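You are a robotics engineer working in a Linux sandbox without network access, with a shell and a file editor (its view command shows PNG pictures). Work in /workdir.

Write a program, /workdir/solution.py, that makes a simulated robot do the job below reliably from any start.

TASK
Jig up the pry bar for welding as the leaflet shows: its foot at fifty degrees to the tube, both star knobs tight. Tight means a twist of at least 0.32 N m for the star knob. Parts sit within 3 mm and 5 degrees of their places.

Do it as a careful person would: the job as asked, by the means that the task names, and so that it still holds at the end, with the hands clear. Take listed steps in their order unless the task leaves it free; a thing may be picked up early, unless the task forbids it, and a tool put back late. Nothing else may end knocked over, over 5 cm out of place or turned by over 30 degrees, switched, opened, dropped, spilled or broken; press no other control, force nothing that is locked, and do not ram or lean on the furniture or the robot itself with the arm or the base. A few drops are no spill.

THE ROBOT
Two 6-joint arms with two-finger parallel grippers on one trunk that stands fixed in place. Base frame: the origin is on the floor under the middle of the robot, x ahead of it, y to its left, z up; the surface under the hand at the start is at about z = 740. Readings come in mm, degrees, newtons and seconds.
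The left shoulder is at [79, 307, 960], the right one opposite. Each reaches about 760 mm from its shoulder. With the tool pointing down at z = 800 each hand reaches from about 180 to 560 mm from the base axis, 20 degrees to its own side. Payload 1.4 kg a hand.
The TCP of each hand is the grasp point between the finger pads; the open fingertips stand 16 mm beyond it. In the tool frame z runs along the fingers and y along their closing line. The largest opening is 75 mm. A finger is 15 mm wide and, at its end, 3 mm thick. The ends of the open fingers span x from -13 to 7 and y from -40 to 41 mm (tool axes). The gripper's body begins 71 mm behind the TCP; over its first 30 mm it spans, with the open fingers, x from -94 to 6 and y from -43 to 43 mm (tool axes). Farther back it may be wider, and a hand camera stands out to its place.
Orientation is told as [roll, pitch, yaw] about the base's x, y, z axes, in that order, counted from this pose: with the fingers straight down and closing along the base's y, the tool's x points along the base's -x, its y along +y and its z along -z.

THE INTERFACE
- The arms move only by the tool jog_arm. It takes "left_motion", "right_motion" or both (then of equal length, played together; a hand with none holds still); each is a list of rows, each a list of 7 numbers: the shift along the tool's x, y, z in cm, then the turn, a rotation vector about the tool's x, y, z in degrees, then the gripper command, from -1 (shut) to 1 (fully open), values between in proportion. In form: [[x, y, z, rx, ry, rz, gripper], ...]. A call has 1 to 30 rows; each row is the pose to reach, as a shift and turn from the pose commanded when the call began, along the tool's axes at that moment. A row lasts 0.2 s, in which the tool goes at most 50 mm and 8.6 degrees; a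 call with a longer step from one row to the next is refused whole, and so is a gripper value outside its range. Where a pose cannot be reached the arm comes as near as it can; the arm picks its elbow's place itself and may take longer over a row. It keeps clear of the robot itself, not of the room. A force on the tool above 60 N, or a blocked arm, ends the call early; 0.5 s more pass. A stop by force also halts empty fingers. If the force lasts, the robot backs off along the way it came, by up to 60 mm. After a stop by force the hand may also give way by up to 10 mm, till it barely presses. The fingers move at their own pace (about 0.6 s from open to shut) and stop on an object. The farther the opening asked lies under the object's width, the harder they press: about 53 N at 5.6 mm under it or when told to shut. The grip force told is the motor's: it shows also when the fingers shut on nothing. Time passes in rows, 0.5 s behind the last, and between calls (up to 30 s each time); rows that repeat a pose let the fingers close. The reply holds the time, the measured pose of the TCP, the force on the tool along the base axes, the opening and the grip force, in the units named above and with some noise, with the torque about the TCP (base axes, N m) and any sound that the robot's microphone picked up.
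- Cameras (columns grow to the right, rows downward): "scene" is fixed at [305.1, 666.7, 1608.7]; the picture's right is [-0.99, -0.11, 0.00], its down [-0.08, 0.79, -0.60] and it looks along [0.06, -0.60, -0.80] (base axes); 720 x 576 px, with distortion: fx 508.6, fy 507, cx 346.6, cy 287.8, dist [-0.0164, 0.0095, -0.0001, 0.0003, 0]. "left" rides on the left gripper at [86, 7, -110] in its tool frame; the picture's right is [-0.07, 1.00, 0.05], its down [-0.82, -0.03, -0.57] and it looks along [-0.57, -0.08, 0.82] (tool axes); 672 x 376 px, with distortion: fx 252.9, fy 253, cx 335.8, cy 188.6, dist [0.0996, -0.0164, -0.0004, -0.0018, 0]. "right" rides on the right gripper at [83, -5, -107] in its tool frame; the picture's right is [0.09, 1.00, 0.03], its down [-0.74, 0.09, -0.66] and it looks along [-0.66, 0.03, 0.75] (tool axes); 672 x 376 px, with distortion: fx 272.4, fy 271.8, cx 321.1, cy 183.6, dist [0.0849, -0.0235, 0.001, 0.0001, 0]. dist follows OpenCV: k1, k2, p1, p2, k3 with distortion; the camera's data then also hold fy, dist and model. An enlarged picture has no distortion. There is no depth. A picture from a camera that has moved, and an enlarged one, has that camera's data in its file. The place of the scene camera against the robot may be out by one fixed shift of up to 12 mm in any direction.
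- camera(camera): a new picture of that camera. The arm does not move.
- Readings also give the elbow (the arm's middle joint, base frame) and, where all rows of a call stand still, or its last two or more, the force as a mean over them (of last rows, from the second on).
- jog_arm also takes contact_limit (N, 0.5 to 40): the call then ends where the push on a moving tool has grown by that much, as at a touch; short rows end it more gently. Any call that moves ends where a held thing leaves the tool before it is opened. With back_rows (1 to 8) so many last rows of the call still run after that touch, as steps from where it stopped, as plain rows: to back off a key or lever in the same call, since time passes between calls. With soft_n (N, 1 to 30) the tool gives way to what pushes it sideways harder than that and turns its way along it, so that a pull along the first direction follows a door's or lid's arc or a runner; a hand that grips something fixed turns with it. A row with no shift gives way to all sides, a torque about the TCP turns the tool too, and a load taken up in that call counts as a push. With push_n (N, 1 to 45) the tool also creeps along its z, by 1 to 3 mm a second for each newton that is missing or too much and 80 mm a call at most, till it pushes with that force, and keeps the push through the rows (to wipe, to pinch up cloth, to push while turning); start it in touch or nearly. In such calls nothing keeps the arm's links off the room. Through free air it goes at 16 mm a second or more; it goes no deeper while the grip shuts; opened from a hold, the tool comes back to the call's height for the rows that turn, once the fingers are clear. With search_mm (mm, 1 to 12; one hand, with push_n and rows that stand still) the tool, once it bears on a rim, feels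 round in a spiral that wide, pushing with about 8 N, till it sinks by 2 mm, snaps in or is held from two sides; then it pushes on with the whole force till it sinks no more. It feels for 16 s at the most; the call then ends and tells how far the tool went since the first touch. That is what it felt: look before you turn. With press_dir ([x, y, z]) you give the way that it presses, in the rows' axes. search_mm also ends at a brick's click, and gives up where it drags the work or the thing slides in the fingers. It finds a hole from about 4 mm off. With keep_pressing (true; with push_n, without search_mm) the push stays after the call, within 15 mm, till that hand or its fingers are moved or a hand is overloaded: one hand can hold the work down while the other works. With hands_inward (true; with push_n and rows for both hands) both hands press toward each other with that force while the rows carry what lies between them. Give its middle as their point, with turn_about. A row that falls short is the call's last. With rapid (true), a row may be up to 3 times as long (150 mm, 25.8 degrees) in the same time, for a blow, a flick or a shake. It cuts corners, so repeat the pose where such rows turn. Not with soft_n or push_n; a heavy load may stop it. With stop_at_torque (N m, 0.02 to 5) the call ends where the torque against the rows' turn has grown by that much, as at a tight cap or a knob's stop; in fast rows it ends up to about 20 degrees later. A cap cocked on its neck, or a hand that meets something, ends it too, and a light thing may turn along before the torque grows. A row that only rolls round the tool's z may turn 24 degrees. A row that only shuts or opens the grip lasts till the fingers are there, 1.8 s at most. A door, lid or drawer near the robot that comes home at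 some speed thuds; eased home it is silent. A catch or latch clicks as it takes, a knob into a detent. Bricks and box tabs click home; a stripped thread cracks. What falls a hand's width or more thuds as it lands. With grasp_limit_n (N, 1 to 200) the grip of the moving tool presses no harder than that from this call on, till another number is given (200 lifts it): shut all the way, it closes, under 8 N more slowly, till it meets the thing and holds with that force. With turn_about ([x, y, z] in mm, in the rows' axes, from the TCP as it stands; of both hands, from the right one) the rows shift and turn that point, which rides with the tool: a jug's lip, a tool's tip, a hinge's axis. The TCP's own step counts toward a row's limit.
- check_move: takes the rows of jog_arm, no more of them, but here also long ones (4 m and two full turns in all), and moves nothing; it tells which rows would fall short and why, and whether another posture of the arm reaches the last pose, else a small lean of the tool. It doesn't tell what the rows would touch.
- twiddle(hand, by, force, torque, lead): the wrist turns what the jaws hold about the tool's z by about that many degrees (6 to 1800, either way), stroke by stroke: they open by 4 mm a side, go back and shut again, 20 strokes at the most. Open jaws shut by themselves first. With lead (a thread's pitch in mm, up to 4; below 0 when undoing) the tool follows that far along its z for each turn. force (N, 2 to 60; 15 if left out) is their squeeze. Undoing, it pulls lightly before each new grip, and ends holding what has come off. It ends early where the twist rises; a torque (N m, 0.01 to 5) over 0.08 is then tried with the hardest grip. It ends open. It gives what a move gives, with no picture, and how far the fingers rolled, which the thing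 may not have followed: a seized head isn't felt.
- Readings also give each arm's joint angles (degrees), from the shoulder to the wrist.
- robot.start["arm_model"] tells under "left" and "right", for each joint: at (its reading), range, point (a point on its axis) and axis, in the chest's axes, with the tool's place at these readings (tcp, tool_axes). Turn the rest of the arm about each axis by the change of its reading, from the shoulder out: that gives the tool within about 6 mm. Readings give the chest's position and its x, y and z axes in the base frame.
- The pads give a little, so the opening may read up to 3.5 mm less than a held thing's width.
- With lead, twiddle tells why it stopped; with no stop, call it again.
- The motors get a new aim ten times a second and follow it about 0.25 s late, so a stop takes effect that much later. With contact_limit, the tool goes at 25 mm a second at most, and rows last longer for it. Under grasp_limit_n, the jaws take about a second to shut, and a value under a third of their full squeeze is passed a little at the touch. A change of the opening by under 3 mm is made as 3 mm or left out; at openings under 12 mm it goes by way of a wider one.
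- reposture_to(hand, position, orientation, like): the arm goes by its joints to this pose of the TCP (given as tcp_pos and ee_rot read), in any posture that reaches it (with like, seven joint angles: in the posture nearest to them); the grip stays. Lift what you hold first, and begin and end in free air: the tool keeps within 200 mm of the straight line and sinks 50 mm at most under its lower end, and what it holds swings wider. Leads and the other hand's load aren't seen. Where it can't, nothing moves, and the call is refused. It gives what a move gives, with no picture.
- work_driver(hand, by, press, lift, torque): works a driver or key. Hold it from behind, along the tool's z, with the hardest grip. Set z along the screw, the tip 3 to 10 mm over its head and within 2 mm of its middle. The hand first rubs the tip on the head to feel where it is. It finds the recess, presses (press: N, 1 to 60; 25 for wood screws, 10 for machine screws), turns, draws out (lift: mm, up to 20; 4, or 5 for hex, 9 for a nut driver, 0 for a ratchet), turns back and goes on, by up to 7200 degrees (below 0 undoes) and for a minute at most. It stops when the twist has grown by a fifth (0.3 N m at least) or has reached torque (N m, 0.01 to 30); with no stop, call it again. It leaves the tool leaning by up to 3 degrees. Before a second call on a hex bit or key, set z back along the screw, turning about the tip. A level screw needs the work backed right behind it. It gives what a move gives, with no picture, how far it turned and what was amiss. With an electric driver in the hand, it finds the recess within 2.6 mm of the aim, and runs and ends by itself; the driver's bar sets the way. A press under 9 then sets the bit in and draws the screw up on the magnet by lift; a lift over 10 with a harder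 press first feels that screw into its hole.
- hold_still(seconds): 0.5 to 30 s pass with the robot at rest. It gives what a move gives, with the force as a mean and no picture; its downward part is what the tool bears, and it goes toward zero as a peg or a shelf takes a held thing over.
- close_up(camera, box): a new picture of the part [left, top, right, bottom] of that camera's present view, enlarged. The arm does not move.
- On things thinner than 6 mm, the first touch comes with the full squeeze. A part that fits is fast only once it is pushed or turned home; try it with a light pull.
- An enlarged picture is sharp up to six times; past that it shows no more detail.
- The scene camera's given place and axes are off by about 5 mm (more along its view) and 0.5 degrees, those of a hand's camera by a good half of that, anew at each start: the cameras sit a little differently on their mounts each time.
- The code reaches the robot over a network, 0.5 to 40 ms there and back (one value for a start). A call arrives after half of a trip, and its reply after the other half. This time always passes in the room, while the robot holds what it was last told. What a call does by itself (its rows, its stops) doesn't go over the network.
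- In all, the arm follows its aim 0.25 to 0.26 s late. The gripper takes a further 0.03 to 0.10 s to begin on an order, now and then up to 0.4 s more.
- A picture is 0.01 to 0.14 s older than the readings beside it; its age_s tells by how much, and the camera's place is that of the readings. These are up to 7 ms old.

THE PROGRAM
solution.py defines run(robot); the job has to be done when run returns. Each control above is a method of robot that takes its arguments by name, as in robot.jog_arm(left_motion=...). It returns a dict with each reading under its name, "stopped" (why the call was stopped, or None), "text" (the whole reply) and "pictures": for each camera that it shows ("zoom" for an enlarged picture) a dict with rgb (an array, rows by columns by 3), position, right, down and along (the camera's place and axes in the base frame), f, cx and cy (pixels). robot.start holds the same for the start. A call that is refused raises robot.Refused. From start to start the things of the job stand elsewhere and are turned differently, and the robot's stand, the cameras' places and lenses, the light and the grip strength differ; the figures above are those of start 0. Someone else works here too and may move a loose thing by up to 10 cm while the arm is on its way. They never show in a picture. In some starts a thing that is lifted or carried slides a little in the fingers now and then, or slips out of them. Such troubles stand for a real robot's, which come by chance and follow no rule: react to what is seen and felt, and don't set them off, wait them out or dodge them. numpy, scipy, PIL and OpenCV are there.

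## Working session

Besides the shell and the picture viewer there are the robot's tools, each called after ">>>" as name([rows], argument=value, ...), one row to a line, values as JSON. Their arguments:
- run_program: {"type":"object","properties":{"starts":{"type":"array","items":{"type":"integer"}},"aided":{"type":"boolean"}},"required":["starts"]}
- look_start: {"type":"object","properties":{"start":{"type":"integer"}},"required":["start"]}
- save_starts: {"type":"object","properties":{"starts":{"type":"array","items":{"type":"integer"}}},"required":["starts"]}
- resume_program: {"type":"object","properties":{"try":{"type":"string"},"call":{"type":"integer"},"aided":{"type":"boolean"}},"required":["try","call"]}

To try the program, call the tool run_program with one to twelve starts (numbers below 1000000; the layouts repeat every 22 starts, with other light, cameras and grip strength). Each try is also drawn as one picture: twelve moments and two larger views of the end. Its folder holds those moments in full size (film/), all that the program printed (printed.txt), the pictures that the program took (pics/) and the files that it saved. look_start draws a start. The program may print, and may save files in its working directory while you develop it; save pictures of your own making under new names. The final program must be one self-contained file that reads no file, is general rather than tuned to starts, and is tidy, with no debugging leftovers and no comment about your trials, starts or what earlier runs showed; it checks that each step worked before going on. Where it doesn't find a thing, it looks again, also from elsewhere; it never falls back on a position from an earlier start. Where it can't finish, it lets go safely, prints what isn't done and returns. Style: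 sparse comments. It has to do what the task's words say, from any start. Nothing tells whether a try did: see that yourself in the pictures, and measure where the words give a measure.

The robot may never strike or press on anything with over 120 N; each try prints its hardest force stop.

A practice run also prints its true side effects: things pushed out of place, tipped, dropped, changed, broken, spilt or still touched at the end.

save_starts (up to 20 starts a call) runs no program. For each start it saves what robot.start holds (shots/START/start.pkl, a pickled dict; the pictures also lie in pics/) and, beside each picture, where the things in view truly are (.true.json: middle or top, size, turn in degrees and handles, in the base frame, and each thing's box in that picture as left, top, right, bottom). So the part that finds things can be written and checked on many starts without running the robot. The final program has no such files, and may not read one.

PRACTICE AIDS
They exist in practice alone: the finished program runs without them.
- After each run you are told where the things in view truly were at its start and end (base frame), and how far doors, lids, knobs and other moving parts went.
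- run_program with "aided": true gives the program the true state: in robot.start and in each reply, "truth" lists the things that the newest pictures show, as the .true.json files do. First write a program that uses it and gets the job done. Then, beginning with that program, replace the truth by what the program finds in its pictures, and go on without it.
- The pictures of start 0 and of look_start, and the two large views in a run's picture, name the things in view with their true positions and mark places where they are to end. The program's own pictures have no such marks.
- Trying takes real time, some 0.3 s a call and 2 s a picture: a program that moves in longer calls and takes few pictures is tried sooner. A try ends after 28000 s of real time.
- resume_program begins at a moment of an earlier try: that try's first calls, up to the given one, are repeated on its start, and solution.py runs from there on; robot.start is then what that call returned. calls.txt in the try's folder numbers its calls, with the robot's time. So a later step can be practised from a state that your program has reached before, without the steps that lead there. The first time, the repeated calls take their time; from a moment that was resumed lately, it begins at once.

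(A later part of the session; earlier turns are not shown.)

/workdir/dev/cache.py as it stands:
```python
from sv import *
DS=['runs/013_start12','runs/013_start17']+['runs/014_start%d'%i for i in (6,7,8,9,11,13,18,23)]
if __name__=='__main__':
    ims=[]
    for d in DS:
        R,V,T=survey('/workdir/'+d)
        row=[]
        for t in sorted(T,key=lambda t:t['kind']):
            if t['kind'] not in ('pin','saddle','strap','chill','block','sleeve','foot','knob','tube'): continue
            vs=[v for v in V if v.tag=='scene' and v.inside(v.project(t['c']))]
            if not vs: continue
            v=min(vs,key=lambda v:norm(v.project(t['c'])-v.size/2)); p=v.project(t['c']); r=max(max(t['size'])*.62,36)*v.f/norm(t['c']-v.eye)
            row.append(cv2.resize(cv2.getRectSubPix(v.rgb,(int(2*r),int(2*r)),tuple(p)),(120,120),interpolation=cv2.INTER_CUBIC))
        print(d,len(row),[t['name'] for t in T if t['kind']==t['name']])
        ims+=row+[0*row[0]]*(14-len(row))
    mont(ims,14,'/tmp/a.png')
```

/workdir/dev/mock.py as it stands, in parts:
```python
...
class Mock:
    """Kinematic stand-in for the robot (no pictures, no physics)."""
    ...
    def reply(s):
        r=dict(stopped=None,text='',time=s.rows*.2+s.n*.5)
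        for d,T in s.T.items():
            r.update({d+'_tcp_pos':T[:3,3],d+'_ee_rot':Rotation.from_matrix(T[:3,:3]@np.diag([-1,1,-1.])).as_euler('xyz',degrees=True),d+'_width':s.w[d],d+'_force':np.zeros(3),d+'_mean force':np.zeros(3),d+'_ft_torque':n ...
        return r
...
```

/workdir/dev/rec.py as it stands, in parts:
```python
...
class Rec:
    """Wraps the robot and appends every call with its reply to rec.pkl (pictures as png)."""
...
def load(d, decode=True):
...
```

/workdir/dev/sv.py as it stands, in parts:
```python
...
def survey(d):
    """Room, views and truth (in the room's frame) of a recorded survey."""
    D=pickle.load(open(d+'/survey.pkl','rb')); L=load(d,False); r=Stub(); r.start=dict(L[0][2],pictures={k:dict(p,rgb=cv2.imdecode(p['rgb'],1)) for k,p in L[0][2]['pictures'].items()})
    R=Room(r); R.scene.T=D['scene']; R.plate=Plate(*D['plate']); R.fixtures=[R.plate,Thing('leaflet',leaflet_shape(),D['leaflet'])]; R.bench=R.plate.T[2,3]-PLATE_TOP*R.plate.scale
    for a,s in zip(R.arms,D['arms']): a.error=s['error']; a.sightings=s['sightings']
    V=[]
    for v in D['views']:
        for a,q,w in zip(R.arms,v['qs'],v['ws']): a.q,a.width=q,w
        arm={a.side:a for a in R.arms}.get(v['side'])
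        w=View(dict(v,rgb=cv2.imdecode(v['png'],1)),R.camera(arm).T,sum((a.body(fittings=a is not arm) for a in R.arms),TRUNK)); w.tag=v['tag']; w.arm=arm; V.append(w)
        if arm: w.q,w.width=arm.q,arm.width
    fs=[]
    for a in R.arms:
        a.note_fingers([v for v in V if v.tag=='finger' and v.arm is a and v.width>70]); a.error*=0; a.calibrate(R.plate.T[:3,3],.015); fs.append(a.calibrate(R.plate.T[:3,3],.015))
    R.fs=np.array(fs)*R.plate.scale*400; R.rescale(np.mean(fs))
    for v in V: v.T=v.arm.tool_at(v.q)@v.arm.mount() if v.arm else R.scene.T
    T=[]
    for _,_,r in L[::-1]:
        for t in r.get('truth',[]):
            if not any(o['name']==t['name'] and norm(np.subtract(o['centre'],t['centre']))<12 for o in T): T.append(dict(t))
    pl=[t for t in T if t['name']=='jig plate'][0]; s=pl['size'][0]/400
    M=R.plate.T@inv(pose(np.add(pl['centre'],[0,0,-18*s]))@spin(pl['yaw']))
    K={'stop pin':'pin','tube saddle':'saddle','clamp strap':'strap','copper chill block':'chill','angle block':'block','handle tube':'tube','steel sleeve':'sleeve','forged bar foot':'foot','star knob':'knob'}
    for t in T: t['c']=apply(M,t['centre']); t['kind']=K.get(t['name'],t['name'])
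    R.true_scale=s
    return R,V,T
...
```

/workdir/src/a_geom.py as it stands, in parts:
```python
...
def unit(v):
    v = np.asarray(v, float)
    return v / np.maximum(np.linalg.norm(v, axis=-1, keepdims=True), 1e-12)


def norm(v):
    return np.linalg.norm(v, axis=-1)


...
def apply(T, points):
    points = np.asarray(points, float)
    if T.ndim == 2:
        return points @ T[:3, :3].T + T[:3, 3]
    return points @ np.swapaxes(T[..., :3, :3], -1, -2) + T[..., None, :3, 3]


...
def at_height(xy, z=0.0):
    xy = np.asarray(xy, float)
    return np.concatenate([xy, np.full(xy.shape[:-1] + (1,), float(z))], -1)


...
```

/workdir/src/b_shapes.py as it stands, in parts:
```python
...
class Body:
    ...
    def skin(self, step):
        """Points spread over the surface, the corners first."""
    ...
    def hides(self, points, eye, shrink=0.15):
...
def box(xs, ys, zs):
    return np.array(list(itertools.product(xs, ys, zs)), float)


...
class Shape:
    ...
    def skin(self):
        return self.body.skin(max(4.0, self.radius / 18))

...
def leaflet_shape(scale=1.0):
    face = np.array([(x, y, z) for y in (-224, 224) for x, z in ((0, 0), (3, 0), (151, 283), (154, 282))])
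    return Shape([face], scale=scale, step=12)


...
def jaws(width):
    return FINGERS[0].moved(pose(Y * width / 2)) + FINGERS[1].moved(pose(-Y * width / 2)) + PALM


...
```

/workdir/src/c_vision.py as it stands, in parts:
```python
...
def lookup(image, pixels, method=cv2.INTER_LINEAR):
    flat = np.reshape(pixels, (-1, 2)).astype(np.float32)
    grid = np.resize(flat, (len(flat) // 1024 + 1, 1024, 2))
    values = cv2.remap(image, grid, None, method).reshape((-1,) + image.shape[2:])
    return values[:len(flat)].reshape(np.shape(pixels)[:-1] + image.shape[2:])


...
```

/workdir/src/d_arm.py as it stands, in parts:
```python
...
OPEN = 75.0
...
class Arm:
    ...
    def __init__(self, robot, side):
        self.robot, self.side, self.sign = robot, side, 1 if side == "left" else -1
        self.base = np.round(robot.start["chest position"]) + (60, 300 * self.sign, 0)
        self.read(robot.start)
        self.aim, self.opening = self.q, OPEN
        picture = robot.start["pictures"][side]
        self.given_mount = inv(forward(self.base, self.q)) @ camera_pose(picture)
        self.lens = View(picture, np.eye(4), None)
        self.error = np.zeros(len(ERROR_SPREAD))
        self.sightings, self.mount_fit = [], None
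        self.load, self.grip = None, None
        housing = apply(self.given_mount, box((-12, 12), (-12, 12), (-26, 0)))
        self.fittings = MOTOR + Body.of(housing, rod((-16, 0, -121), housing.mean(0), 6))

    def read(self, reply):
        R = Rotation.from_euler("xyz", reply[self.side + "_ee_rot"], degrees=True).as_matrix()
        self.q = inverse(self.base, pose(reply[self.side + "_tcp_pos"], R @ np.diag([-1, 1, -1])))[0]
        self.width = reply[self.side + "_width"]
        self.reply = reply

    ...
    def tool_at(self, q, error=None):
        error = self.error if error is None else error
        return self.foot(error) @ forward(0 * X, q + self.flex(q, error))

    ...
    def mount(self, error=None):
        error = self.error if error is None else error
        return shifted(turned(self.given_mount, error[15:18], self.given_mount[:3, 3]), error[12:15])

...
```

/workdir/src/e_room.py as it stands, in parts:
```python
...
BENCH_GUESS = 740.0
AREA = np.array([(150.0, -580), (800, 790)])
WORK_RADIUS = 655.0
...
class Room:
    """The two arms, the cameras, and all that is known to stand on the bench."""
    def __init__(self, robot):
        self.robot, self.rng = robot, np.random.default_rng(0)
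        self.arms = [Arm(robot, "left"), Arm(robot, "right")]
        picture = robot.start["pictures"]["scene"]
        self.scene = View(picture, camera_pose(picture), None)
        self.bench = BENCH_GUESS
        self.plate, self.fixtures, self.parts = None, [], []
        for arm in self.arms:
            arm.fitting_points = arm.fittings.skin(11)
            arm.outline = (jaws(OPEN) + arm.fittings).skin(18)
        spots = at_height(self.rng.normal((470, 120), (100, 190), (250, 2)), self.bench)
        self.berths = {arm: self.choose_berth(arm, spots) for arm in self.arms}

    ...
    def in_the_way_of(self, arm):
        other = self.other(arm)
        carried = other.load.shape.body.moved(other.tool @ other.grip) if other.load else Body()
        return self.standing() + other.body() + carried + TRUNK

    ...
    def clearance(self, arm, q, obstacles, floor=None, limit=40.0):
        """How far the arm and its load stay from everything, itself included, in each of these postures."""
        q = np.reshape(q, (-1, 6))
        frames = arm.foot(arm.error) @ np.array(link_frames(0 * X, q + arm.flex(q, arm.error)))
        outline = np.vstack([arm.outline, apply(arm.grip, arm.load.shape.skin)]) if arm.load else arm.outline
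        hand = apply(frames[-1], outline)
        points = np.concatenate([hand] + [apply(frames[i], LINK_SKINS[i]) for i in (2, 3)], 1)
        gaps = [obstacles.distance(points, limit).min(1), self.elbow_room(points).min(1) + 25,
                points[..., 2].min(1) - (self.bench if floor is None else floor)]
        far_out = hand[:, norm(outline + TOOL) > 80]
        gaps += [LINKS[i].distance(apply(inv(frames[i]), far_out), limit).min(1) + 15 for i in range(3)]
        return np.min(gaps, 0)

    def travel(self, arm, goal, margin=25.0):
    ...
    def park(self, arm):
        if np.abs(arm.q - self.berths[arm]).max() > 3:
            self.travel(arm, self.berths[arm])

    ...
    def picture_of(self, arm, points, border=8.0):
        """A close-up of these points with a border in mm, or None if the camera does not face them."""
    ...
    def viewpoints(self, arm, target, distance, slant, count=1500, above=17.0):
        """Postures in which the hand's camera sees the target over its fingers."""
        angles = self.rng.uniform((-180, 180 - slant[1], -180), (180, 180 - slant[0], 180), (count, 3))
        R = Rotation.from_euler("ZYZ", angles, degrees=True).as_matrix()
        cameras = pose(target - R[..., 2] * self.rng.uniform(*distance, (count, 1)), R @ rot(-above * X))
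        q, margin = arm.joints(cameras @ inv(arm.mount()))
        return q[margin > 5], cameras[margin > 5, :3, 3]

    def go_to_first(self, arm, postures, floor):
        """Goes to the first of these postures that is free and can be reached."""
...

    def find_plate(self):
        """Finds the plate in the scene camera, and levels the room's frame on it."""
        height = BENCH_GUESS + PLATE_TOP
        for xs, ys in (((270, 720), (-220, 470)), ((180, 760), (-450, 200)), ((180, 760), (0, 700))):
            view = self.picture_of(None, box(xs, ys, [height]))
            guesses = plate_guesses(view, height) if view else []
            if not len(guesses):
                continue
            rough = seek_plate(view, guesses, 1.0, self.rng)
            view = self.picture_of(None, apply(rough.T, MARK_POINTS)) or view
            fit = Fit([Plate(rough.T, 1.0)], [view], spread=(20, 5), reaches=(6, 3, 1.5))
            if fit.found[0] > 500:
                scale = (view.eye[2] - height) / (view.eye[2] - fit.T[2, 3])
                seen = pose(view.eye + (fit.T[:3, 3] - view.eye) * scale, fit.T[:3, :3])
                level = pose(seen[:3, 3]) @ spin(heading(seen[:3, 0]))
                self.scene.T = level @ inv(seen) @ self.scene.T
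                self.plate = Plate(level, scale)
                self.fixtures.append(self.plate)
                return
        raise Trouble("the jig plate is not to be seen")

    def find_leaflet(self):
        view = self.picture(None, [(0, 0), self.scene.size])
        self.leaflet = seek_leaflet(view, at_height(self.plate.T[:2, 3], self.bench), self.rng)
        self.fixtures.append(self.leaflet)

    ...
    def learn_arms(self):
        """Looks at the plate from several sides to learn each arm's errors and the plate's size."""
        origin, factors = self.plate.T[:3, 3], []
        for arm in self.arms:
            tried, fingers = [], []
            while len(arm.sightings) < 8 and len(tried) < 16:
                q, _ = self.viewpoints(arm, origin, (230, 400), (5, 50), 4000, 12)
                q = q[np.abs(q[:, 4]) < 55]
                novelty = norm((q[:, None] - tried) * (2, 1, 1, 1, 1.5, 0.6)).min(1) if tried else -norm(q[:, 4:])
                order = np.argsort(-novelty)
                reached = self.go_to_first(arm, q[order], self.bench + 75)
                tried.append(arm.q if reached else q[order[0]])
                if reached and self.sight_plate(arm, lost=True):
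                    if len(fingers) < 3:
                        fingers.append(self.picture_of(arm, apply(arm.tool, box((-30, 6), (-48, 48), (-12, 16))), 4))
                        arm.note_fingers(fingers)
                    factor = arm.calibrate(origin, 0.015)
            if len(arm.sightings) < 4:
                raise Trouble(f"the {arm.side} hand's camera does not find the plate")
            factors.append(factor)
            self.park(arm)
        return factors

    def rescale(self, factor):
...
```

View /tmp/a.png

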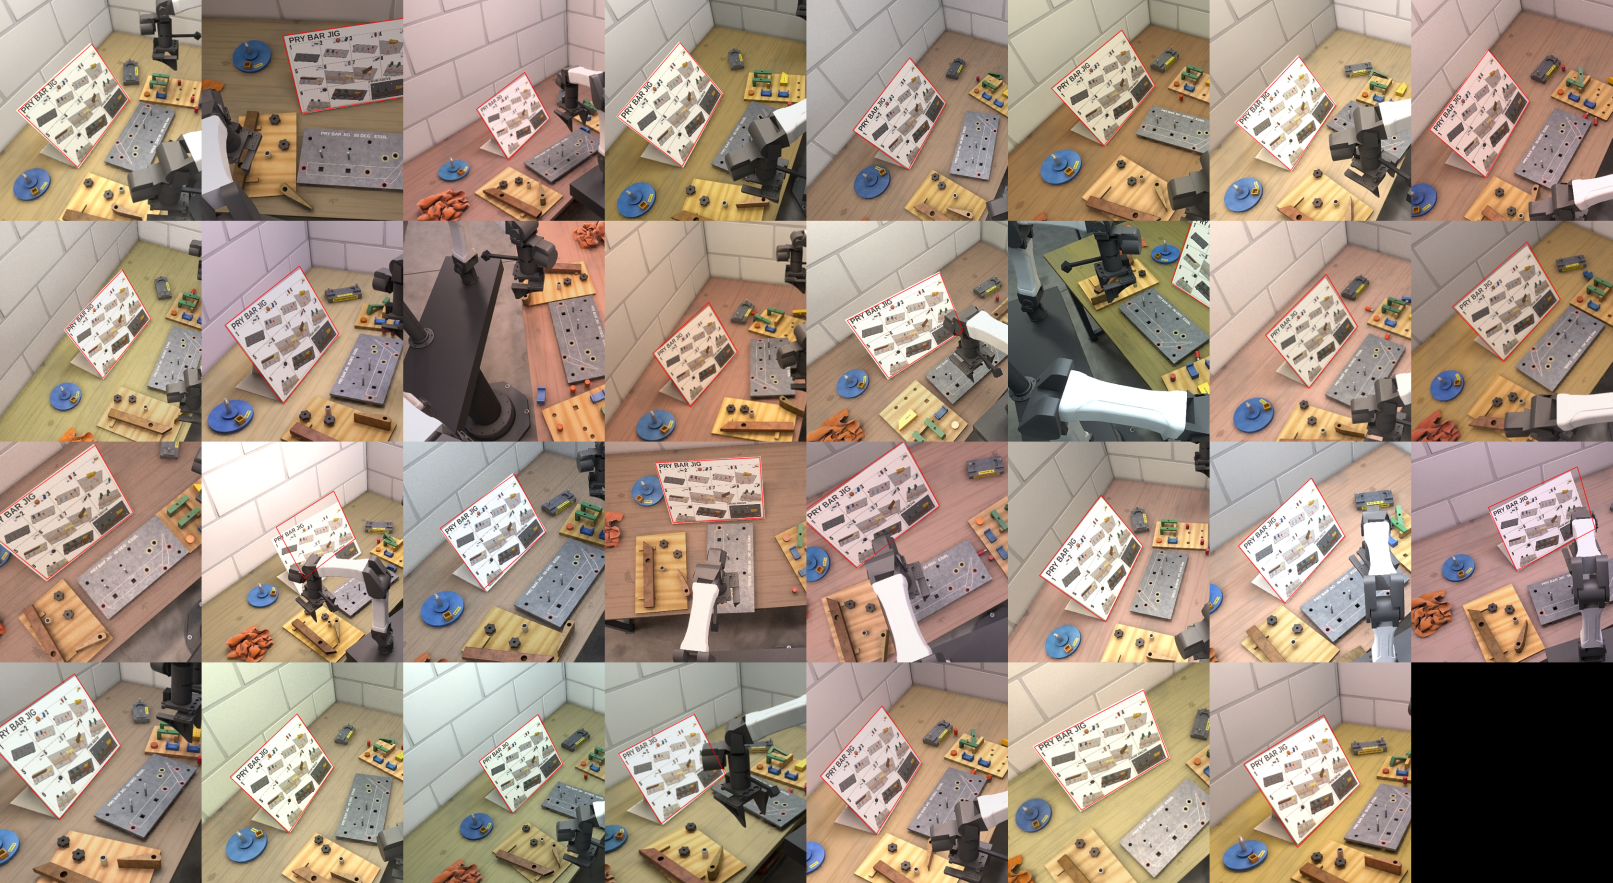

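```bash
cd /workdir && python3 - <<'E'
s=open('src/b_shapes.py').read()
s=s.replace("((0, 0), (3, 0), (151, 283), (154, 282))","((0, 0), (151, 283), (170, 0))")
open('src/b_shapes.py','w').write(s)
s=open('src/e_room.py').read()
s=s.replace('''    def find_plate(self):''','''    def outlook(self, arm, cameras, spots):
        """What the hand's camera, from each of these poses, would tell about each spot, as a 3 x 3 matrix."""
        local, rays = apply(inv(cameras), spots), spots - cameras[:, None, :3, 3]
        free = lookup(arm.window, (local[..., :2] / np.maximum(local[..., 2:], 1) + (1.05, 0.55)) * 20)
        way = unit(rays)
        weight = free * np.minimum(250 / norm(rays), 1.2) ** 2 * np.interp(-way[..., 2], (0.5, 0.75, 0.97, 1), (0, 1, 1, 0.5))
        return weight[..., None, None] * (np.eye(3) - way[..., None] * way[..., None, :])

    def tour(self, arm, spots, count, distance, floor, knowledge):
        """Takes the hand's camera to places that show the spots from many sides, and halts at each."""
        aims = spots[self.rng.integers(len(spots), size=8000)]
        q = self.viewpoints(arm, aims, distance, (5, 50), len(aims))
        q = q[np.abs(q[:, 4]) < 50][:400]
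        q = q[self.clearance(arm, q, self.in_the_way_of(arm), floor) > 30] if len(q) else q
        outlooks, chosen = self.outlook(arm, arm.tool_at(q) @ arm.mount(), spots) if len(q) else [], []
        for _ in range(min(count, len(q))):
            best = np.log(np.linalg.det(knowledge + outlooks)).sum(1).argmax()
            knowledge += outlooks[best]
            outlooks[best] = 0
            chosen.append(q[best])
        while chosen:
            chosen.sort(key=lambda posture: -norm((posture - arm.q) * (2, 1, 1, 1, 1, 1)))
            if self.go_to_first(arm, [chosen.pop()], floor):
                yield

    def survey(self):
        """Pictures of the bench on both sides of the plate."""
        side = self.rng.normal((0, 380, 0), (150, 130, 0), (300, 3)) * self.rng.choice([-1, 1], (300, 1))
        spots = at_height(self.plate.T[:2, 3], self.bench + 20) + side @ self.leaflet.T[:3, :3].T
        spots = spots[((spots[:, :2] > AREA[0]) & (spots[:, :2] < AREA[1])).all(1)]
        xs, ys = np.linspace(*AREA[:, 0], 3), np.linspace(*AREA[:, 1], 5)
        views = [self.picture_of(None, box(x, y, [self.bench + 20]), 0) for x in zip(xs, xs[1:]) for y in zip(ys, ys[1:])]
        knowledge = np.tile(0.3 * np.eye(3), (len(spots), 1, 1))
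        for arm in self.arms:
            for _ in self.tour(arm, spots, 8, (220, 340), self.bench + 85, knowledge):
                views.append(self.picture(arm, [(0, 0), arm.lens.size]))
            self.park(arm)
        return [view for view in views if view]

    def find_plate(self):''')
s=s.replace("return q[margin > 5], cameras[margin > 5, :3, 3]","return q[margin > 5]").replace("q, _ = self.viewpoints","q = self.viewpoints")
s=s.replace('''        for arm in self.arms:
            arm.fitting_points = arm.fittings.skin(11)
            arm.outline = (jaws(OPEN) + arm.fittings).skin(18)
''','').replace("self.plate, self.fixtures, self.parts = None, [], []","self.plate, self.leaflet, self.fixtures, self.parts = None, None, [], []")
s=s.replace("AREA = np.array([(150.0, -580), (800, 790)])","AREA = np.array([(130.0, -580), (880, 800)])")
open('src/e_room.py','w').write(s)
s=open('src/d_arm.py').read()
s=s.replace('''housing.mean(0), 6))
''','''housing.mean(0), 6))
        self.fitting_points, self.outline = self.fittings.skin(11), (jaws(OPEN) + self.fittings).skin(18)
        rays = at_height(np.stack(np.meshgrid(np.linspace(-1.05, 1.05, 43), np.linspace(-0.55, 0.55, 23)), -1), 1)
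        hidden = jaws(OPEN).hides(apply(self.given_mount, 300 * rays.reshape(-1, 3)), self.given_mount[:3, 3], -4)
        self.window = np.float32(~hidden).reshape(rays.shape[:2])
''')
open('src/d_arm.py','w').write(s)
E
cat > solution.py <<'E'
exec(open('/workdir/dev/lib.py').read())
from rec import Rec
def run(robot):
    robot=Rec(robot); log=open('log.txt','w',buffering=1); t0=time.time(); c0=time.process_time()
    def say(*a): print('%4d %4d %4d'%(time.time()-t0,time.process_time()-c0,robot.n),*a,file=log)
    R=Room(robot); out=[]
    pic=R.picture
    def picture(arm,frame):
        v=pic(arm,frame); out.append(dict(tag='finger' if tag=='cal' and len(arm.sightings)>last.get(arm,0) and len(arm.sightings)<=3 else tag,side=arm.side if arm else None,qs=[a.q for a in R.arms],ws=[a.width for a in R.arms],T=v.T,f=v.f,cx=v.middle[0]+.5,cy=v.middle[1]+.5,png=cv2.imencode('.png',v.rgb)[1]))
        if arm: last[arm]=len(arm.sightings)
        return v
    R.picture=picture; last={}
    for a in R.arms: R.park(a)
    tag='plate'; R.find_plate(); tag='leaflet'; R.find_leaflet(); say('plate',R.plate.scale)
    tag='cal'; f=R.learn_arms(); say('factors',f,np.array(f)*R.plate.scale*400); R.rescale(np.mean(f))
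    for a in R.arms: say(a.error)
    tag='survey'; R.survey()
    for v in out:
        if v['tag']=='survey': v['tag']='full' if v['side'] else 'scene'
    import resource
    say('done',resource.getrusage(0).ru_maxrss//1000)
    pickle.dump(dict(views=out,scene=R.scene.T,plate=(R.plate.T,R.plate.scale),leaflet=R.fixtures[1].T,lscale=R.leaflet.shape.corners[:,1].max()/224,arms=[dict(error=a.error,sightings=a.sightings) for a in R.arms]),open('survey.pkl','wb'))
E
cd dev && sed -i "s/leaflet_shape(),D\['leaflet'\])\]/leaflet_shape(D.get('lscale',1)),D['leaflet'])]; R.leaflet=R.fixtures[1]/" sv.py && cat > t1.py <<'E'
from cache import *
from mock import Mock
R,V,T=survey('/workdir/'+DS[2]); m=Mock(R.robot.start); R.robot=m
for a in R.arms: a.robot=m; a.read(m.start); a.aim=a.q
R.picture=lambda *a:V[0]
t=time.time()
for a in R.arms: R.park(a); print(a.q)
print(len(R.survey()),m.reply()['time'],time.time()-t)
for d in DS:
    for _,_,r in load('/workdir/'+d,False):
        for t in r.get('truth',[]): T.append(t)
print({t['name']:t['size'] for t in T})
E
python3 t1.py
```

```text
[103.92 -54.51 136.1   38.95  -0.    20.6 ]
[142.24 -32.41 104.52 233.09  -0.   162.78]Traceback (most recent call last):
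  File "/workdir/dev/t1.py", line 8, in <module>
    print(len(R.survey()),m.reply()['time'],time.time()-t)
              ~~~~~~~~^^
  File "/workdir/src/e_room.py", line 193, in survey
    self.park(arm)
    ~~~~~~~~~^^^^^
  File "/workdir/src/e_room.py", line 109, in park
    self.travel(arm, self.berths[arm])
    ~~~~~~~~~~~^^^^^^^^^^^^^^^^^^^^^^^
  File "/workdir/src/e_room.py", line 97, in travel
    raise Trouble(f"the {arm.side} arm finds no free path")
lib.Trouble: the right arm finds no free path
```

```bash
cd /workdir && python3 - <<'E'
s=open('src/e_room.py').read()
s=s.replace('''        return np.min(gaps, 0)
''','''        wrist_reach = (inv(frames[0]) @ frames[4])[:, 0, 3]
        return np.min(gaps + [wrist_reach - 50], 0)
''')
open('src/e_room.py','w').write(s)
E
cd dev; python3 t1.py
```

```text
[100.63 -26.41 132.49  10.51  -0.    55.32]
[-19.   -37.29 133.43  62.59  -0.    50.36]
24 61.5 0.3499143123626709Traceback (most recent call last):
  File "/workdir/dev/t1.py", line 12, in <module>
    print({t['name']:t['size'] for t in T})
                     ~^^^^^^^^
KeyError: 'size'
```

>>> run_program(starts=[44,45,46,47,48,49,50,51,52,53,54,55], aided=true)

```text
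start 44: the program ran to its end; ended at 153 s after 91 calls; force stops 0; side effects: none; picture: runs/015_start44/film.png
truly, at the start (base frame, mm): jig plate middle [490.0, 9.0, 779.0], turned 76.0 degrees; stop pin middle [278.0, -227.0, 766.0], turned 38.0 degrees; stop pin middle [255.0, -164.0, 761.0], turned 89.0 degrees; stop pin middle [352.0, -348.0, 766.0], turned -167.0 degrees; tube saddle middle [214.0, -205.0, 759.0], turned -107.0 degrees; clamp strap middle [459.0, -308.0, 775.0], turned -95.0 degrees; tube saddle middle [436.0, -245.0, 764.0], turned 85.0 degrees; clamp strap middle [454.0, -368.0, 775.0], turned -95.0 degrees; copper chill block middle [510.0, -251.0, 758.0], turned -118.0 degrees; angle block middle [190.0, -389.0, 759.0], turned -65.0 degrees; handle tube middle [562.0, 425.0, 775.0], turned 173.0 degrees; steel sleeve middle [521.0, 291.0, 769.0], turned -20.0 degrees; forged bar foot middle [484.0, 381.0, 773.0], turned 160.0 degrees; star knob middle [568.0, 313.0, 763.0], turned 143.0 degrees; star knob middle [658.0, 273.0, 763.0], turned -41.0 degrees; jig parts board middle [389.0, -302.0, 765.0], turned -95.0 degrees
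truly, at the end (base frame, mm): jig plate middle [490.0, 9.0, 779.0], turned 76.0 degrees; stop pin middle [278.0, -227.0, 766.0], turned 38.0 degrees; stop pin middle [255.0, -164.0, 761.0], turned 89.0 degrees; stop pin middle [352.0, -348.0, 766.0], turned -167.0 degrees; tube saddle middle [214.0, -205.0, 759.0], turned -107.0 degrees; clamp strap middle [459.0, -308.0, 775.0], turned -95.0 degrees; tube saddle middle [436.0, -245.0, 764.0], turned 85.0 degrees; clamp strap middle [454.0, -368.0, 775.0], turned -95.0 degrees; copper chill block middle [510.0, -251.0, 758.0], turned -118.0 degrees; angle block middle [190.0, -389.0, 759.0], turned -65.0 degrees; handle tube middle [562.0, 425.0, 775.0], turned 173.0 degrees; steel sleeve middle [521.0, 291.0, 769.0], turned -20.0 degrees; forged bar foot middle [484.0, 381.0, 773.0], turned 160.0 degrees; star knob middle [568.0, 313.0, 763.0], turned 143.0 degrees; star knob middle [658.0, 273.0, 763.0], turned -41.0 degrees; jig parts board middle [389.0, -302.0, 765.0], turned -95.0 degrees

start 45: the simulator could not run this start; take another

start 46: the program ran to its end; ended at 168 s after 95 calls; force stops 0; side effects: none; picture: runs/015_start46/film.png
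truly, at the start (base frame, mm): jig plate middle [406.0, 227.0, 780.0], turned -88.0 degrees; stop pin middle [392.0, -165.0, 766.0], turned 82.0 degrees; stop pin middle [336.0, -236.0, 761.0], turned -1.0 degrees; stop pin middle [304.0, -84.0, 761.0], turned 147.0 degrees; tube saddle middle [486.0, 15.0, 753.0], turned -80.0 degrees; clamp strap middle [585.0, -125.0, 775.0], turned -89.0 degrees; tube saddle middle [556.0, -62.0, 765.0], turned 85.0 degrees; clamp strap middle [637.0, -169.0, 754.0], turned -95.0 degrees; copper chill block middle [633.0, -61.0, 758.0], turned 81.0 degrees; angle block middle [434.0, -275.0, 755.0], turned 172.0 degrees; handle tube middle [320.0, 619.0, 772.0], turned 14.0 degrees; steel sleeve middle [350.0, 505.0, 767.0], turned -70.0 degrees; forged bar foot middle [273.0, 492.0, 772.0], turned -37.0 degrees; star knob middle [408.0, 515.0, 761.0], turned -43.0 degrees; star knob middle [438.0, 578.0, 761.0], turned 38.0 degrees; bar parts board middle [355.0, 560.0, 751.0], turned -80.0 degrees
truly, at the end (base frame, mm): jig plate middle [406.0, 227.0, 780.0], turned -88.0 degrees; stop pin middle [392.0, -165.0, 766.0], turned 82.0 degrees; stop pin middle [336.0, -236.0, 761.0], turned -1.0 degrees; stop pin middle [304.0, -84.0, 761.0], turned 147.0 degrees; tube saddle middle [486.0, 15.0, 753.0], turned -80.0 degrees; clamp strap middle [585.0, -125.0, 775.0], turned -89.0 degrees; tube saddle middle [556.0, -62.0, 765.0], turned 85.0 degrees; clamp strap middle [637.0, -169.0, 754.0], turned -95.0 degrees; copper chill block middle [633.0, -61.0, 758.0], turned 81.0 degrees; angle block middle [434.0, -275.0, 755.0], turned 172.0 degrees; handle tube middle [320.0, 619.0, 772.0], turned 14.0 degrees; steel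 sleeve middle [350.0, 505.0, 767.0], turned -70.0 degrees; forged bar foot middle [273.0, 492.0, 772.0], turned -37.0 degrees; star knob middle [408.0, 515.0, 761.0], turned -43.0 degrees; star knob middle [438.0, 578.0, 761.0], turned 38.0 degrees; bar parts board middle [355.0, 560.0, 751.0], turned -80.0 degrees

start 47: the program ran to its end; ended at 152 s after 90 calls; force stops 0; side effects: none; picture: runs/015_start47/film.png
truly, at the start (base frame, mm): jig plate middle [433.0, 184.0, 779.0], turned -98.0 degrees; stop pin middle [313.0, -40.0, 761.0], turned -128.0 degrees; stop pin middle [247.0, -51.0, 761.0], turned -47.0 degrees; stop pin middle [237.0, -242.0, 761.0], turned -161.0 degrees; tube saddle middle [360.0, -105.0, 764.0], turned 101.0 degrees; clamp strap middle [485.0, -145.0, 775.0], turned -79.0 degrees; tube saddle middle [445.0, -89.0, 764.0], turned 101.0 degrees; clamp strap middle [497.0, -207.0, 775.0], turned -79.0 degrees; copper chill block middle [521.0, -75.0, 758.0], turned -111.0 degrees; angle block middle [383.0, -215.0, 763.0], turned -79.0 degrees; handle tube middle [457.0, 596.0, 771.0], turned -3.0 degrees; steel sleeve middle [435.0, 510.0, 766.0], turned -42.0 degrees; forged bar foot middle [338.0, 477.0, 771.0], turned 19.0 degrees; star knob middle [516.0, 515.0, 760.0], turned -177.0 degrees; star knob middle [585.0, 489.0, 760.0], turned 119.0 degrees; jig parts board middle [414.0, -159.0, 764.0], turned -79.0 degrees
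truly, at the end (base frame, mm): jig plate middle [433.0, 184.0, 779.0], turned -98.0 degrees; stop pin middle [313.0, -40.0, 761.0], turned -128.0 degrees; stop pin middle [247.0, -51.0, 761.0], turned -47.0 degrees; stop pin middle [237.0, -242.0, 761.0], turned -161.0 degrees; tube saddle middle [360.0, -105.0, 764.0], turned 101.0 degrees; clamp strap middle [485.0, -145.0, 775.0], turned -79.0 degrees; tube saddle middle [445.0, -89.0, 764.0], turned 101.0 degrees; clamp strap middle [497.0, -207.0, 775.0], turned -79.0 degrees; copper chill block middle [521.0, -75.0, 758.0], turned -111.0 degrees; angle block middle [383.0, -215.0, 763.0], turned -79.0 degrees; handle tube middle [457.0, 596.0, 771.0], turned -3.0 degrees; steel sleeve middle [435.0, 510.0, 766.0], turned -42.0 degrees; forged bar foot middle [338.0, 477.0, 771.0], turned 19.0 degrees; star knob middle [516.0, 515.0, 760.0], turned -177.0 degrees; star knob middle [585.0, 489.0, 760.0], turned 119.0 degrees; jig parts board middle [414.0, -159.0, 764.0], turned -79.0 degrees

start 48: the program ran to its end; ended at 162 s after 92 calls; force stops 0; side effects: none; picture: runs/015_start48/film.png
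truly, at the start (base frame, mm): jig plate middle [533.0, 104.0, 789.0], turned -87.0 degrees; stop pin middle [322.0, -174.0, 771.0], turned 170.0 degrees; stop pin middle [435.0, -328.0, 771.0], turned 11.0 degrees; stop pin middle [628.0, -323.0, 771.0], turned 39.0 degrees; tube saddle middle [470.0, -161.0, 774.0], turned 69.0 degrees; clamp strap middle [545.0, -262.0, 784.0], turned -115.0 degrees; tube saddle middle [545.0, -196.0, 774.0], turned 65.0 degrees; clamp strap middle [529.0, -370.0, 771.0], turned -158.0 degrees; copper chill block middle [612.0, -227.0, 768.0], turned -134.0 degrees; angle block middle [427.0, -259.0, 773.0], turned -115.0 degrees; handle tube middle [579.0, 497.0, 782.0], turned -16.0 degrees; steel sleeve middle [557.0, 391.0, 777.0], turned 75.0 degrees; forged bar foot middle [518.0, 450.0, 782.0], turned -8.0 degrees; star knob middle [630.0, 358.0, 771.0], turned -42.0 degrees; star knob middle [673.0, 326.0, 771.0], turned -14.0 degrees; jig parts board middle [482.0, -233.0, 774.0], turned -115.0 degrees
truly, at the end (base frame, mm): jig plate middle [533.0, 104.0, 789.0], turned -87.0 degrees; stop pin middle [322.0, -174.0, 771.0], turned 170.0 degrees; stop pin middle [435.0, -328.0, 771.0], turned 11.0 degrees; stop pin middle [628.0, -323.0, 771.0], turned 39.0 degrees; tube saddle middle [470.0, -161.0, 774.0], turned 69.0 degrees; clamp strap middle [545.0, -262.0, 784.0], turned -115.0 degrees; tube saddle middle [545.0, -196.0, 774.0], turned 65.0 degrees; clamp strap middle [529.0, -370.0, 771.0], turned -158.0 degrees; copper chill block middle [612.0, -227.0, 768.0], turned -134.0 degrees; angle block middle [427.0, -259.0, 773.0], turned -115.0 degrees; handle tube middle [579.0, 497.0, 782.0], turned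 -16.0 degrees; steel sleeve middle [557.0, 391.0, 777.0], turned 75.0 degrees; forged bar foot middle [518.0, 450.0, 782.0], turned -8.0 degrees; star knob middle [630.0, 358.0, 771.0], turned -42.0 degrees; star knob middle [673.0, 326.0, 771.0], turned -14.0 degrees; jig parts board middle [482.0, -233.0, 774.0], turned -115.0 degrees

start 49: the program ran to its end; ended at 161 s after 92 calls; force stops 0; side effects: none; picture: runs/015_start49/film.png
truly, at the start (base frame, mm): jig plate middle [506.0, 42.0, 786.0], turned 179.0 degrees; stop pin middle [316.0, -214.0, 768.0], turned -76.0 degrees; stop pin middle [377.0, -114.0, 768.0], turned -148.0 degrees; stop pin middle [571.0, -143.0, 768.0], turned 37.0 degrees; tube saddle middle [308.0, -322.0, 766.0], turned 80.0 degrees; clamp strap middle [569.0, -284.0, 782.0], turned -99.0 degrees; tube saddle middle [551.0, -220.0, 771.0], turned 81.0 degrees; clamp strap middle [559.0, -344.0, 782.0], turned -99.0 degrees; copper chill block middle [625.0, -232.0, 765.0], turned 72.0 degrees; angle block middle [454.0, -313.0, 770.0], turned -101.0 degrees; handle tube middle [587.0, 469.0, 780.0], turned -179.0 degrees; steel sleeve middle [577.0, 327.0, 775.0], turned 143.0 degrees; forged bar foot middle [484.0, 373.0, 779.0], turned 126.0 degrees; star knob middle [610.0, 348.0, 769.0], turned -65.0 degrees; star knob middle [684.0, 292.0, 769.0], turned -26.0 degrees; bar parts board middle [583.0, 393.0, 759.0], turned -105.0 degrees
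truly, at the end (base frame, mm): jig plate middle [506.0, 42.0, 786.0], turned 179.0 degrees; stop pin middle [316.0, -214.0, 768.0], turned -76.0 degrees; stop pin middle [377.0, -114.0, 768.0], turned -148.0 degrees; stop pin middle [571.0, -143.0, 768.0], turned 37.0 degrees; tube saddle middle [308.0, -322.0, 766.0], turned 80.0 degrees; clamp strap middle [569.0, -284.0, 782.0], turned -99.0 degrees; tube saddle middle [551.0, -220.0, 771.0], turned 81.0 degrees; clamp strap middle [559.0, -344.0, 782.0], turned -99.0 degrees; copper chill block middle [625.0, -232.0, 765.0], turned 72.0 degrees; angle block middle [454.0, -313.0, 770.0], turned -101.0 degrees; handle tube middle [587.0, 469.0, 780.0], turned -179.0 degrees; steel sleeve middle [577.0, 327.0, 775.0], turned 143.0 degrees; forged bar foot middle [484.0, 373.0, 779.0], turned 126.0 degrees; star knob middle [610.0, 348.0, 769.0], turned -65.0 degrees; star knob middle [684.0, 292.0, 769.0], turned -26.0 degrees; jig parts board middle [500.0, -273.0, 772.0], turned -99.0 degrees

start 50: the program ran to its end; ended at 146 s after 89 calls; force stops 0; side effects: none; picture: runs/015_start50/film.png
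truly, at the start (base frame, mm): jig plate middle [492.0, 226.0, 771.0], turned -176.0 degrees; stop pin middle [443.0, 104.0, 740.0], turned -167.0 degrees; stop pin middle [389.0, 60.0, 752.0], turned -89.0 degrees; stop pin middle [480.0, -154.0, 752.0], turned -77.0 degrees; tube saddle middle [500.0, 33.0, 756.0], turned 103.0 degrees; clamp strap middle [627.0, -2.0, 766.0], turned -77.0 degrees; tube saddle middle [584.0, 53.0, 756.0], turned 103.0 degrees; clamp strap middle [706.0, -97.0, 742.0], turned -47.0 degrees; copper chill block middle [659.0, 71.0, 749.0], turned -55.0 degrees; angle block middle [528.0, -76.0, 755.0], turned -77.0 degrees; handle tube middle [384.0, 707.0, 766.0], turned 7.0 degrees; steel sleeve middle [371.0, 589.0, 760.0], turned 64.0 degrees; forged bar foot middle [301.0, 588.0, 765.0], turned -61.0 degrees; star knob middle [430.0, 631.0, 754.0], turned -18.0 degrees; star knob middle [520.0, 542.0, 754.0], turned 115.0 degrees; jig parts board middle [557.0, -18.0, 756.0], turned -77.0 degrees
truly, at the end (base frame, mm): jig plate middle [492.0, 226.0, 771.0], turned -176.0 degrees; stop pin middle [443.0, 104.0, 740.0], turned -167.0 degrees; stop pin middle [389.0, 60.0, 752.0], turned -89.0 degrees; stop pin middle [480.0, -154.0, 752.0], turned -77.0 degrees; tube saddle middle [500.0, 33.0, 756.0], turned 103.0 degrees; clamp strap middle [627.0, -2.0, 766.0], turned -77.0 degrees; tube saddle middle [584.0, 53.0, 756.0], turned 103.0 degrees; clamp strap middle [706.0, -97.0, 742.0], turned -47.0 degrees; copper chill block middle [659.0, 71.0, 749.0], turned -55.0 degrees; angle block middle [528.0, -76.0, 755.0], turned -77.0 degrees; handle tube middle [384.0, 707.0, 766.0], turned 7.0 degrees; steel sleeve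 middle [371.0, 589.0, 760.0], turned 64.0 degrees; forged bar foot middle [301.0, 588.0, 765.0], turned -61.0 degrees; star knob middle [430.0, 631.0, 754.0], turned -18.0 degrees; star knob middle [520.0, 542.0, 754.0], turned 115.0 degrees

start 51: the program ran to its end; ended at 151 s after 92 calls; force stops 0; side effects: none; picture: runs/015_start51/film.png
truly, at the start (base frame, mm): jig plate middle [541.0, 54.0, 779.0], turned -94.0 degrees; stop pin middle [478.0, -152.0, 749.0], turned -13.0 degrees; stop pin middle [679.0, -383.0, 761.0], turned 89.0 degrees; stop pin middle [422.0, -141.0, 749.0], turned 15.0 degrees; tube saddle middle [476.0, -211.0, 764.0], turned 82.0 degrees; clamp strap middle [577.0, -287.0, 775.0], turned -98.0 degrees; tube saddle middle [559.0, -223.0, 764.0], turned 82.0 degrees; clamp strap middle [580.0, -368.0, 754.0], turned -154.0 degrees; copper chill block middle [632.0, -234.0, 758.0], turned 29.0 degrees; angle block middle [406.0, -386.0, 756.0], turned -13.0 degrees; handle tube middle [541.0, 456.0, 772.0], turned 164.0 degrees; steel sleeve middle [530.0, 395.0, 767.0], turned 125.0 degrees; forged bar foot middle [516.0, 318.0, 772.0], turned 101.0 degrees; star knob middle [577.0, 386.0, 761.0], turned 119.0 degrees; star knob middle [658.0, 332.0, 761.0], turned -6.0 degrees; bar parts board middle [561.0, 392.0, 751.0], turned -98.0 degrees
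truly, at the end (base frame, mm): jig plate middle [541.0, 54.0, 779.0], turned -94.0 degrees; stop pin middle [478.0, -152.0, 749.0], turned -13.0 degrees; stop pin middle [679.0, -383.0, 761.0], turned 89.0 degrees; stop pin middle [422.0, -141.0, 749.0], turned 15.0 degrees; tube saddle middle [476.0, -211.0, 764.0], turned 82.0 degrees; clamp strap middle [577.0, -287.0, 775.0], turned -98.0 degrees; tube saddle middle [559.0, -223.0, 764.0], turned 82.0 degrees; clamp strap middle [580.0, -368.0, 754.0], turned -154.0 degrees; copper chill block middle [632.0, -234.0, 758.0], turned 29.0 degrees; angle block middle [406.0, -386.0, 756.0], turned -13.0 degrees; handle tube middle [541.0, 456.0, 772.0], turned 164.0 degrees; steel sleeve middle [530.0, 395.0, 767.0], turned 125.0 degrees; forged bar foot middle [516.0, 318.0, 772.0], turned 101.0 degrees; star knob middle [577.0, 386.0, 761.0], turned 119.0 degrees; star knob middle [658.0, 332.0, 761.0], turned -6.0 degrees; jig parts board middle [508.0, -277.0, 765.0], turned -98.0 degrees

start 52: the program ran to its end; ended at 165 s after 93 calls; force stops 0; side effects: none; picture: runs/015_start52/film.png
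truly, at the start (base frame, mm): jig plate middle [460.0, -6.0, 784.0], turned -99.0 degrees; stop pin middle [252.0, -235.0, 765.0], turned 118.0 degrees; stop pin middle [308.0, -163.0, 753.0], turned 170.0 degrees; stop pin middle [456.0, -490.0, 753.0], turned 168.0 degrees; tube saddle middle [374.0, -260.0, 769.0], turned -109.0 degrees; clamp strap middle [471.0, -349.0, 779.0], turned -104.0 degrees; tube saddle middle [458.0, -281.0, 769.0], turned 76.0 degrees; clamp strap middle [456.0, -410.0, 779.0], turned -104.0 degrees; copper chill block middle [533.0, -300.0, 763.0], turned -72.0 degrees; angle block middle [303.0, -473.0, 760.0], turned -7.0 degrees; handle tube middle [577.0, 362.0, 778.0], turned 170.0 degrees; steel sleeve middle [565.0, 289.0, 772.0], turned 159.0 degrees; forged bar foot middle [400.0, 280.0, 777.0], turned 53.0 degrees; star knob middle [635.0, 251.0, 766.0], turned -22.0 degrees; star knob middle [703.0, 259.0, 766.0], turned -138.0 degrees; jig parts board middle [401.0, -331.0, 769.0], turned -104.0 degrees
truly, at the end (base frame, mm): jig plate middle [460.0, -6.0, 784.0], turned -99.0 degrees; stop pin middle [252.0, -235.0, 765.0], turned 118.0 degrees; stop pin middle [308.0, -163.0, 753.0], turned 170.0 degrees; stop pin middle [456.0, -490.0, 753.0], turned 168.0 degrees; tube saddle middle [374.0, -260.0, 769.0], turned -109.0 degrees; clamp strap middle [471.0, -349.0, 779.0], turned -104.0 degrees; tube saddle middle [458.0, -281.0, 769.0], turned 76.0 degrees; clamp strap middle [456.0, -410.0, 779.0], turned -104.0 degrees; copper chill block middle [533.0, -300.0, 763.0], turned -72.0 degrees; angle block middle [303.0, -473.0, 760.0], turned -7.0 degrees; handle tube middle [577.0, 362.0, 778.0], turned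 170.0 degrees; steel sleeve middle [565.0, 289.0, 772.0], turned 159.0 degrees; forged bar foot middle [400.0, 280.0, 777.0], turned 53.0 degrees; star knob middle [635.0, 251.0, 766.0], turned -22.0 degrees; star knob middle [703.0, 259.0, 766.0], turned -138.0 degrees; jig parts board middle [401.0, -331.0, 769.0], turned -104.0 degrees

start 53: the program ran to its end; ended at 155 s after 91 calls; force stops 0; side effects: none; picture: runs/015_start53/film.png
truly, at the start (base frame, mm): jig plate middle [517.0, 119.0, 771.0], turned -89.0 degrees; stop pin middle [424.0, -126.0, 752.0], turned 26.0 degrees; stop pin middle [483.0, -119.0, 752.0], turned 115.0 degrees; stop pin middle [524.0, -126.0, 752.0], turned -140.0 degrees; tube saddle middle [469.0, -192.0, 755.0], turned 95.0 degrees; clamp strap middle [608.0, -282.0, 752.0], turned -27.0 degrees; tube saddle middle [555.0, -185.0, 755.0], turned -79.0 degrees; clamp strap middle [565.0, -324.0, 767.0], turned -176.0 degrees; copper chill block middle [632.0, -178.0, 749.0], turned -72.0 degrees; angle block middle [348.0, -312.0, 748.0], turned 95.0 degrees; handle tube middle [518.0, 531.0, 765.0], turned 167.0 degrees; steel sleeve middle [582.0, 395.0, 759.0], turned 96.0 degrees; forged bar foot middle [429.0, 397.0, 764.0], turned -3.0 degrees; star knob middle [564.0, 431.0, 753.0], turned 37.0 degrees; star knob middle [648.0, 435.0, 753.0], turned -87.0 degrees; bar parts board middle [522.0, 452.0, 743.0], turned -98.0 degrees
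truly, at the end (base frame, mm): jig plate middle [517.0, 119.0, 771.0], turned -89.0 degrees; stop pin middle [424.0, -126.0, 752.0], turned 26.0 degrees; stop pin middle [483.0, -119.0, 752.0], turned 115.0 degrees; stop pin middle [524.0, -126.0, 752.0], turned -140.0 degrees; tube saddle middle [469.0, -192.0, 755.0], turned 95.0 degrees; clamp strap middle [608.0, -282.0, 752.0], turned -27.0 degrees; tube saddle middle [555.0, -185.0, 755.0], turned -79.0 degrees; clamp strap middle [565.0, -324.0, 767.0], turned -176.0 degrees; copper chill block middle [632.0, -178.0, 749.0], turned -72.0 degrees; angle block middle [348.0, -312.0, 748.0], turned 95.0 degrees; handle tube middle [518.0, 531.0, 765.0], turned 167.0 degrees; steel sleeve middle [582.0, 395.0, 759.0], turned 96.0 degrees; forged bar foot middle [429.0, 397.0, 764.0], turned -3.0 degrees; star knob middle [564.0, 431.0, 753.0], turned 37.0 degrees; star knob middle [648.0, 435.0, 753.0], turned -87.0 degrees; jig parts board middle [517.0, -251.0, 756.0], turned -85.0 degrees

start 54: the program crashed; ended at 8 s after 8 calls; force stops 0; side effects: none; picture: runs/015_start54/film.png
truly, at the start (base frame, mm): jig plate middle [525.0, 102.0, 788.0], turned -74.0 degrees; stop pin middle [554.0, -112.0, 769.0], turned -104.0 degrees; stop pin middle [469.0, -279.0, 774.0], turned -169.0 degrees; stop pin middle [504.0, -137.0, 769.0], turned -129.0 degrees; tube saddle middle [394.0, -163.0, 767.0], turned 2.0 degrees; clamp strap middle [649.0, -204.0, 783.0], turned -63.0 degrees; tube saddle middle [594.0, -161.0, 772.0], turned 117.0 degrees; clamp strap middle [677.0, -261.0, 783.0], turned -63.0 degrees; copper chill block middle [664.0, -126.0, 766.0], turned -157.0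 degrees; angle block middle [443.0, -376.0, 763.0], turned -48.0 degrees; handle tube middle [366.0, 471.0, 781.0], turned 179.0 degrees; steel sleeve middle [417.0, 358.0, 776.0], turned 30.0 degrees; forged bar foot middle [292.0, 310.0, 780.0], turned 79.0 degrees; star knob middle [452.0, 391.0, 769.0], turned -89.0 degrees; star knob middle [523.0, 421.0, 769.0], turned -166.0 degrees; bar parts board middle [406.0, 400.0, 759.0], turned -74.0 degrees
truly, at the end (base frame, mm): jig plate middle [525.0, 102.0, 788.0], turned -74.0 degrees; stop pin middle [554.0, -112.0, 769.0], turned -104.0 degrees; stop pin middle [469.0, -279.0, 774.0], turned -169.0 degrees; stop pin middle [504.0, -137.0, 769.0], turned -129.0 degrees; tube saddle middle [394.0, -163.0, 767.0], turned 2.0 degrees; clamp strap middle [649.0, -204.0, 783.0], turned -63.0 degrees; tube saddle middle [594.0, -161.0, 772.0], turned 117.0 degrees; clamp strap middle [677.0, -261.0, 783.0], turned -63.0 degrees; copper chill block middle [664.0, -126.0, 766.0], turned -157.0 degrees; angle block middle [443.0, -376.0, 763.0], turned -48.0 degrees; handle tube middle [366.0, 471.0, 781.0], turned 179.0 degrees; steel sleeve middle [417.0, 358.0, 776.0], turned 30.0 degrees; forged bar foot middle [292.0, 310.0, 780.0], turned 79.0 degrees; star knob middle [452.0, 391.0, 769.0], turned -89.0 degrees; star knob middle [523.0, 421.0, 769.0], turned -166.0 degrees; bar parts board middle [406.0, 400.0, 759.0], turned -74.0 degrees
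Traceback (most recent call last):
  File "solution.py", line 14, in run
    tag='plate'; R.find_plate(); tag='leaflet'; R.find_leaflet(); say('plate',R.plate.scale)
                 ~~~~~~~~~~~~^^
  File "/workdir/src/e_room.py", line 216, in find_plate
    raise Trouble("the jig plate is not to be seen")
<run_path>.Trouble: the jig plate is not to be seen

start 55: the program ran to its end; ended at 160 s after 91 calls; force stops 0; side effects: none; picture: runs/015_start55/film.png
truly, at the start (base frame, mm): jig plate middle [466.0, 38.0, 781.0], turned 94.0 degrees; stop pin middle [257.0, -133.0, 761.0], turned -6.0 degrees; stop pin middle [570.0, -403.0, 748.0], turned -110.0 degrees; stop pin middle [251.0, -260.0, 779.0], turned -88.0 degrees; tube saddle middle [229.0, -353.0, 758.0], turned 105.0 degrees; clamp strap middle [528.0, -321.0, 754.0], turned -112.0 degrees; tube saddle middle [476.0, -236.0, 764.0], turned 66.0 degrees; clamp strap middle [451.0, -367.0, 775.0], turned -114.0 degrees; copper chill block middle [549.0, -268.0, 758.0], turned 50.0 degrees; angle block middle [311.0, -401.0, 759.0], turned -5.0 degrees; handle tube middle [510.0, 422.0, 773.0], turned 1.0 degrees; steel sleeve middle [536.0, 353.0, 768.0], turned 162.0 degrees; forged bar foot middle [373.0, 316.0, 773.0], turned 137.0 degrees; star knob middle [570.0, 322.0, 761.0], turned -107.0 degrees; star knob middle [628.0, 321.0, 761.0], turned -1.0 degrees; bar parts board middle [519.0, 368.0, 751.0], turned -99.0 degrees
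truly, at the end (base frame, mm): jig plate middle [466.0, 38.0, 781.0], turned 94.0 degrees; stop pin middle [257.0, -133.0, 761.0], turned -6.0 degrees; stop pin middle [570.0, -403.0, 748.0], turned -110.0 degrees; stop pin middle [251.0, -260.0, 779.0], turned -88.0 degrees; tube saddle middle [229.0, -353.0, 758.0], turned 105.0 degrees; clamp strap middle [528.0, -321.0, 754.0], turned -112.0 degrees; tube saddle middle [476.0, -236.0, 764.0], turned 66.0 degrees; clamp strap middle [451.0, -367.0, 775.0], turned -114.0 degrees; copper chill block middle [549.0, -268.0, 758.0], turned 50.0 degrees; angle block middle [311.0, -401.0, 759.0], turned -5.0 degrees; handle tube middle [510.0, 422.0, 773.0], turned 1.0 degrees; steel sleeve middle [536.0, 353.0, 768.0], turned 162.0 degrees; forged bar foot middle [373.0, 316.0, 773.0], turned 137.0 degrees; star knob middle [570.0, 322.0, 761.0], turned -107.0 degrees; star knob middle [628.0, 321.0, 761.0], turned -1.0 degrees; jig parts board middle [409.0, -278.0, 765.0], turned -114.0 degrees
```

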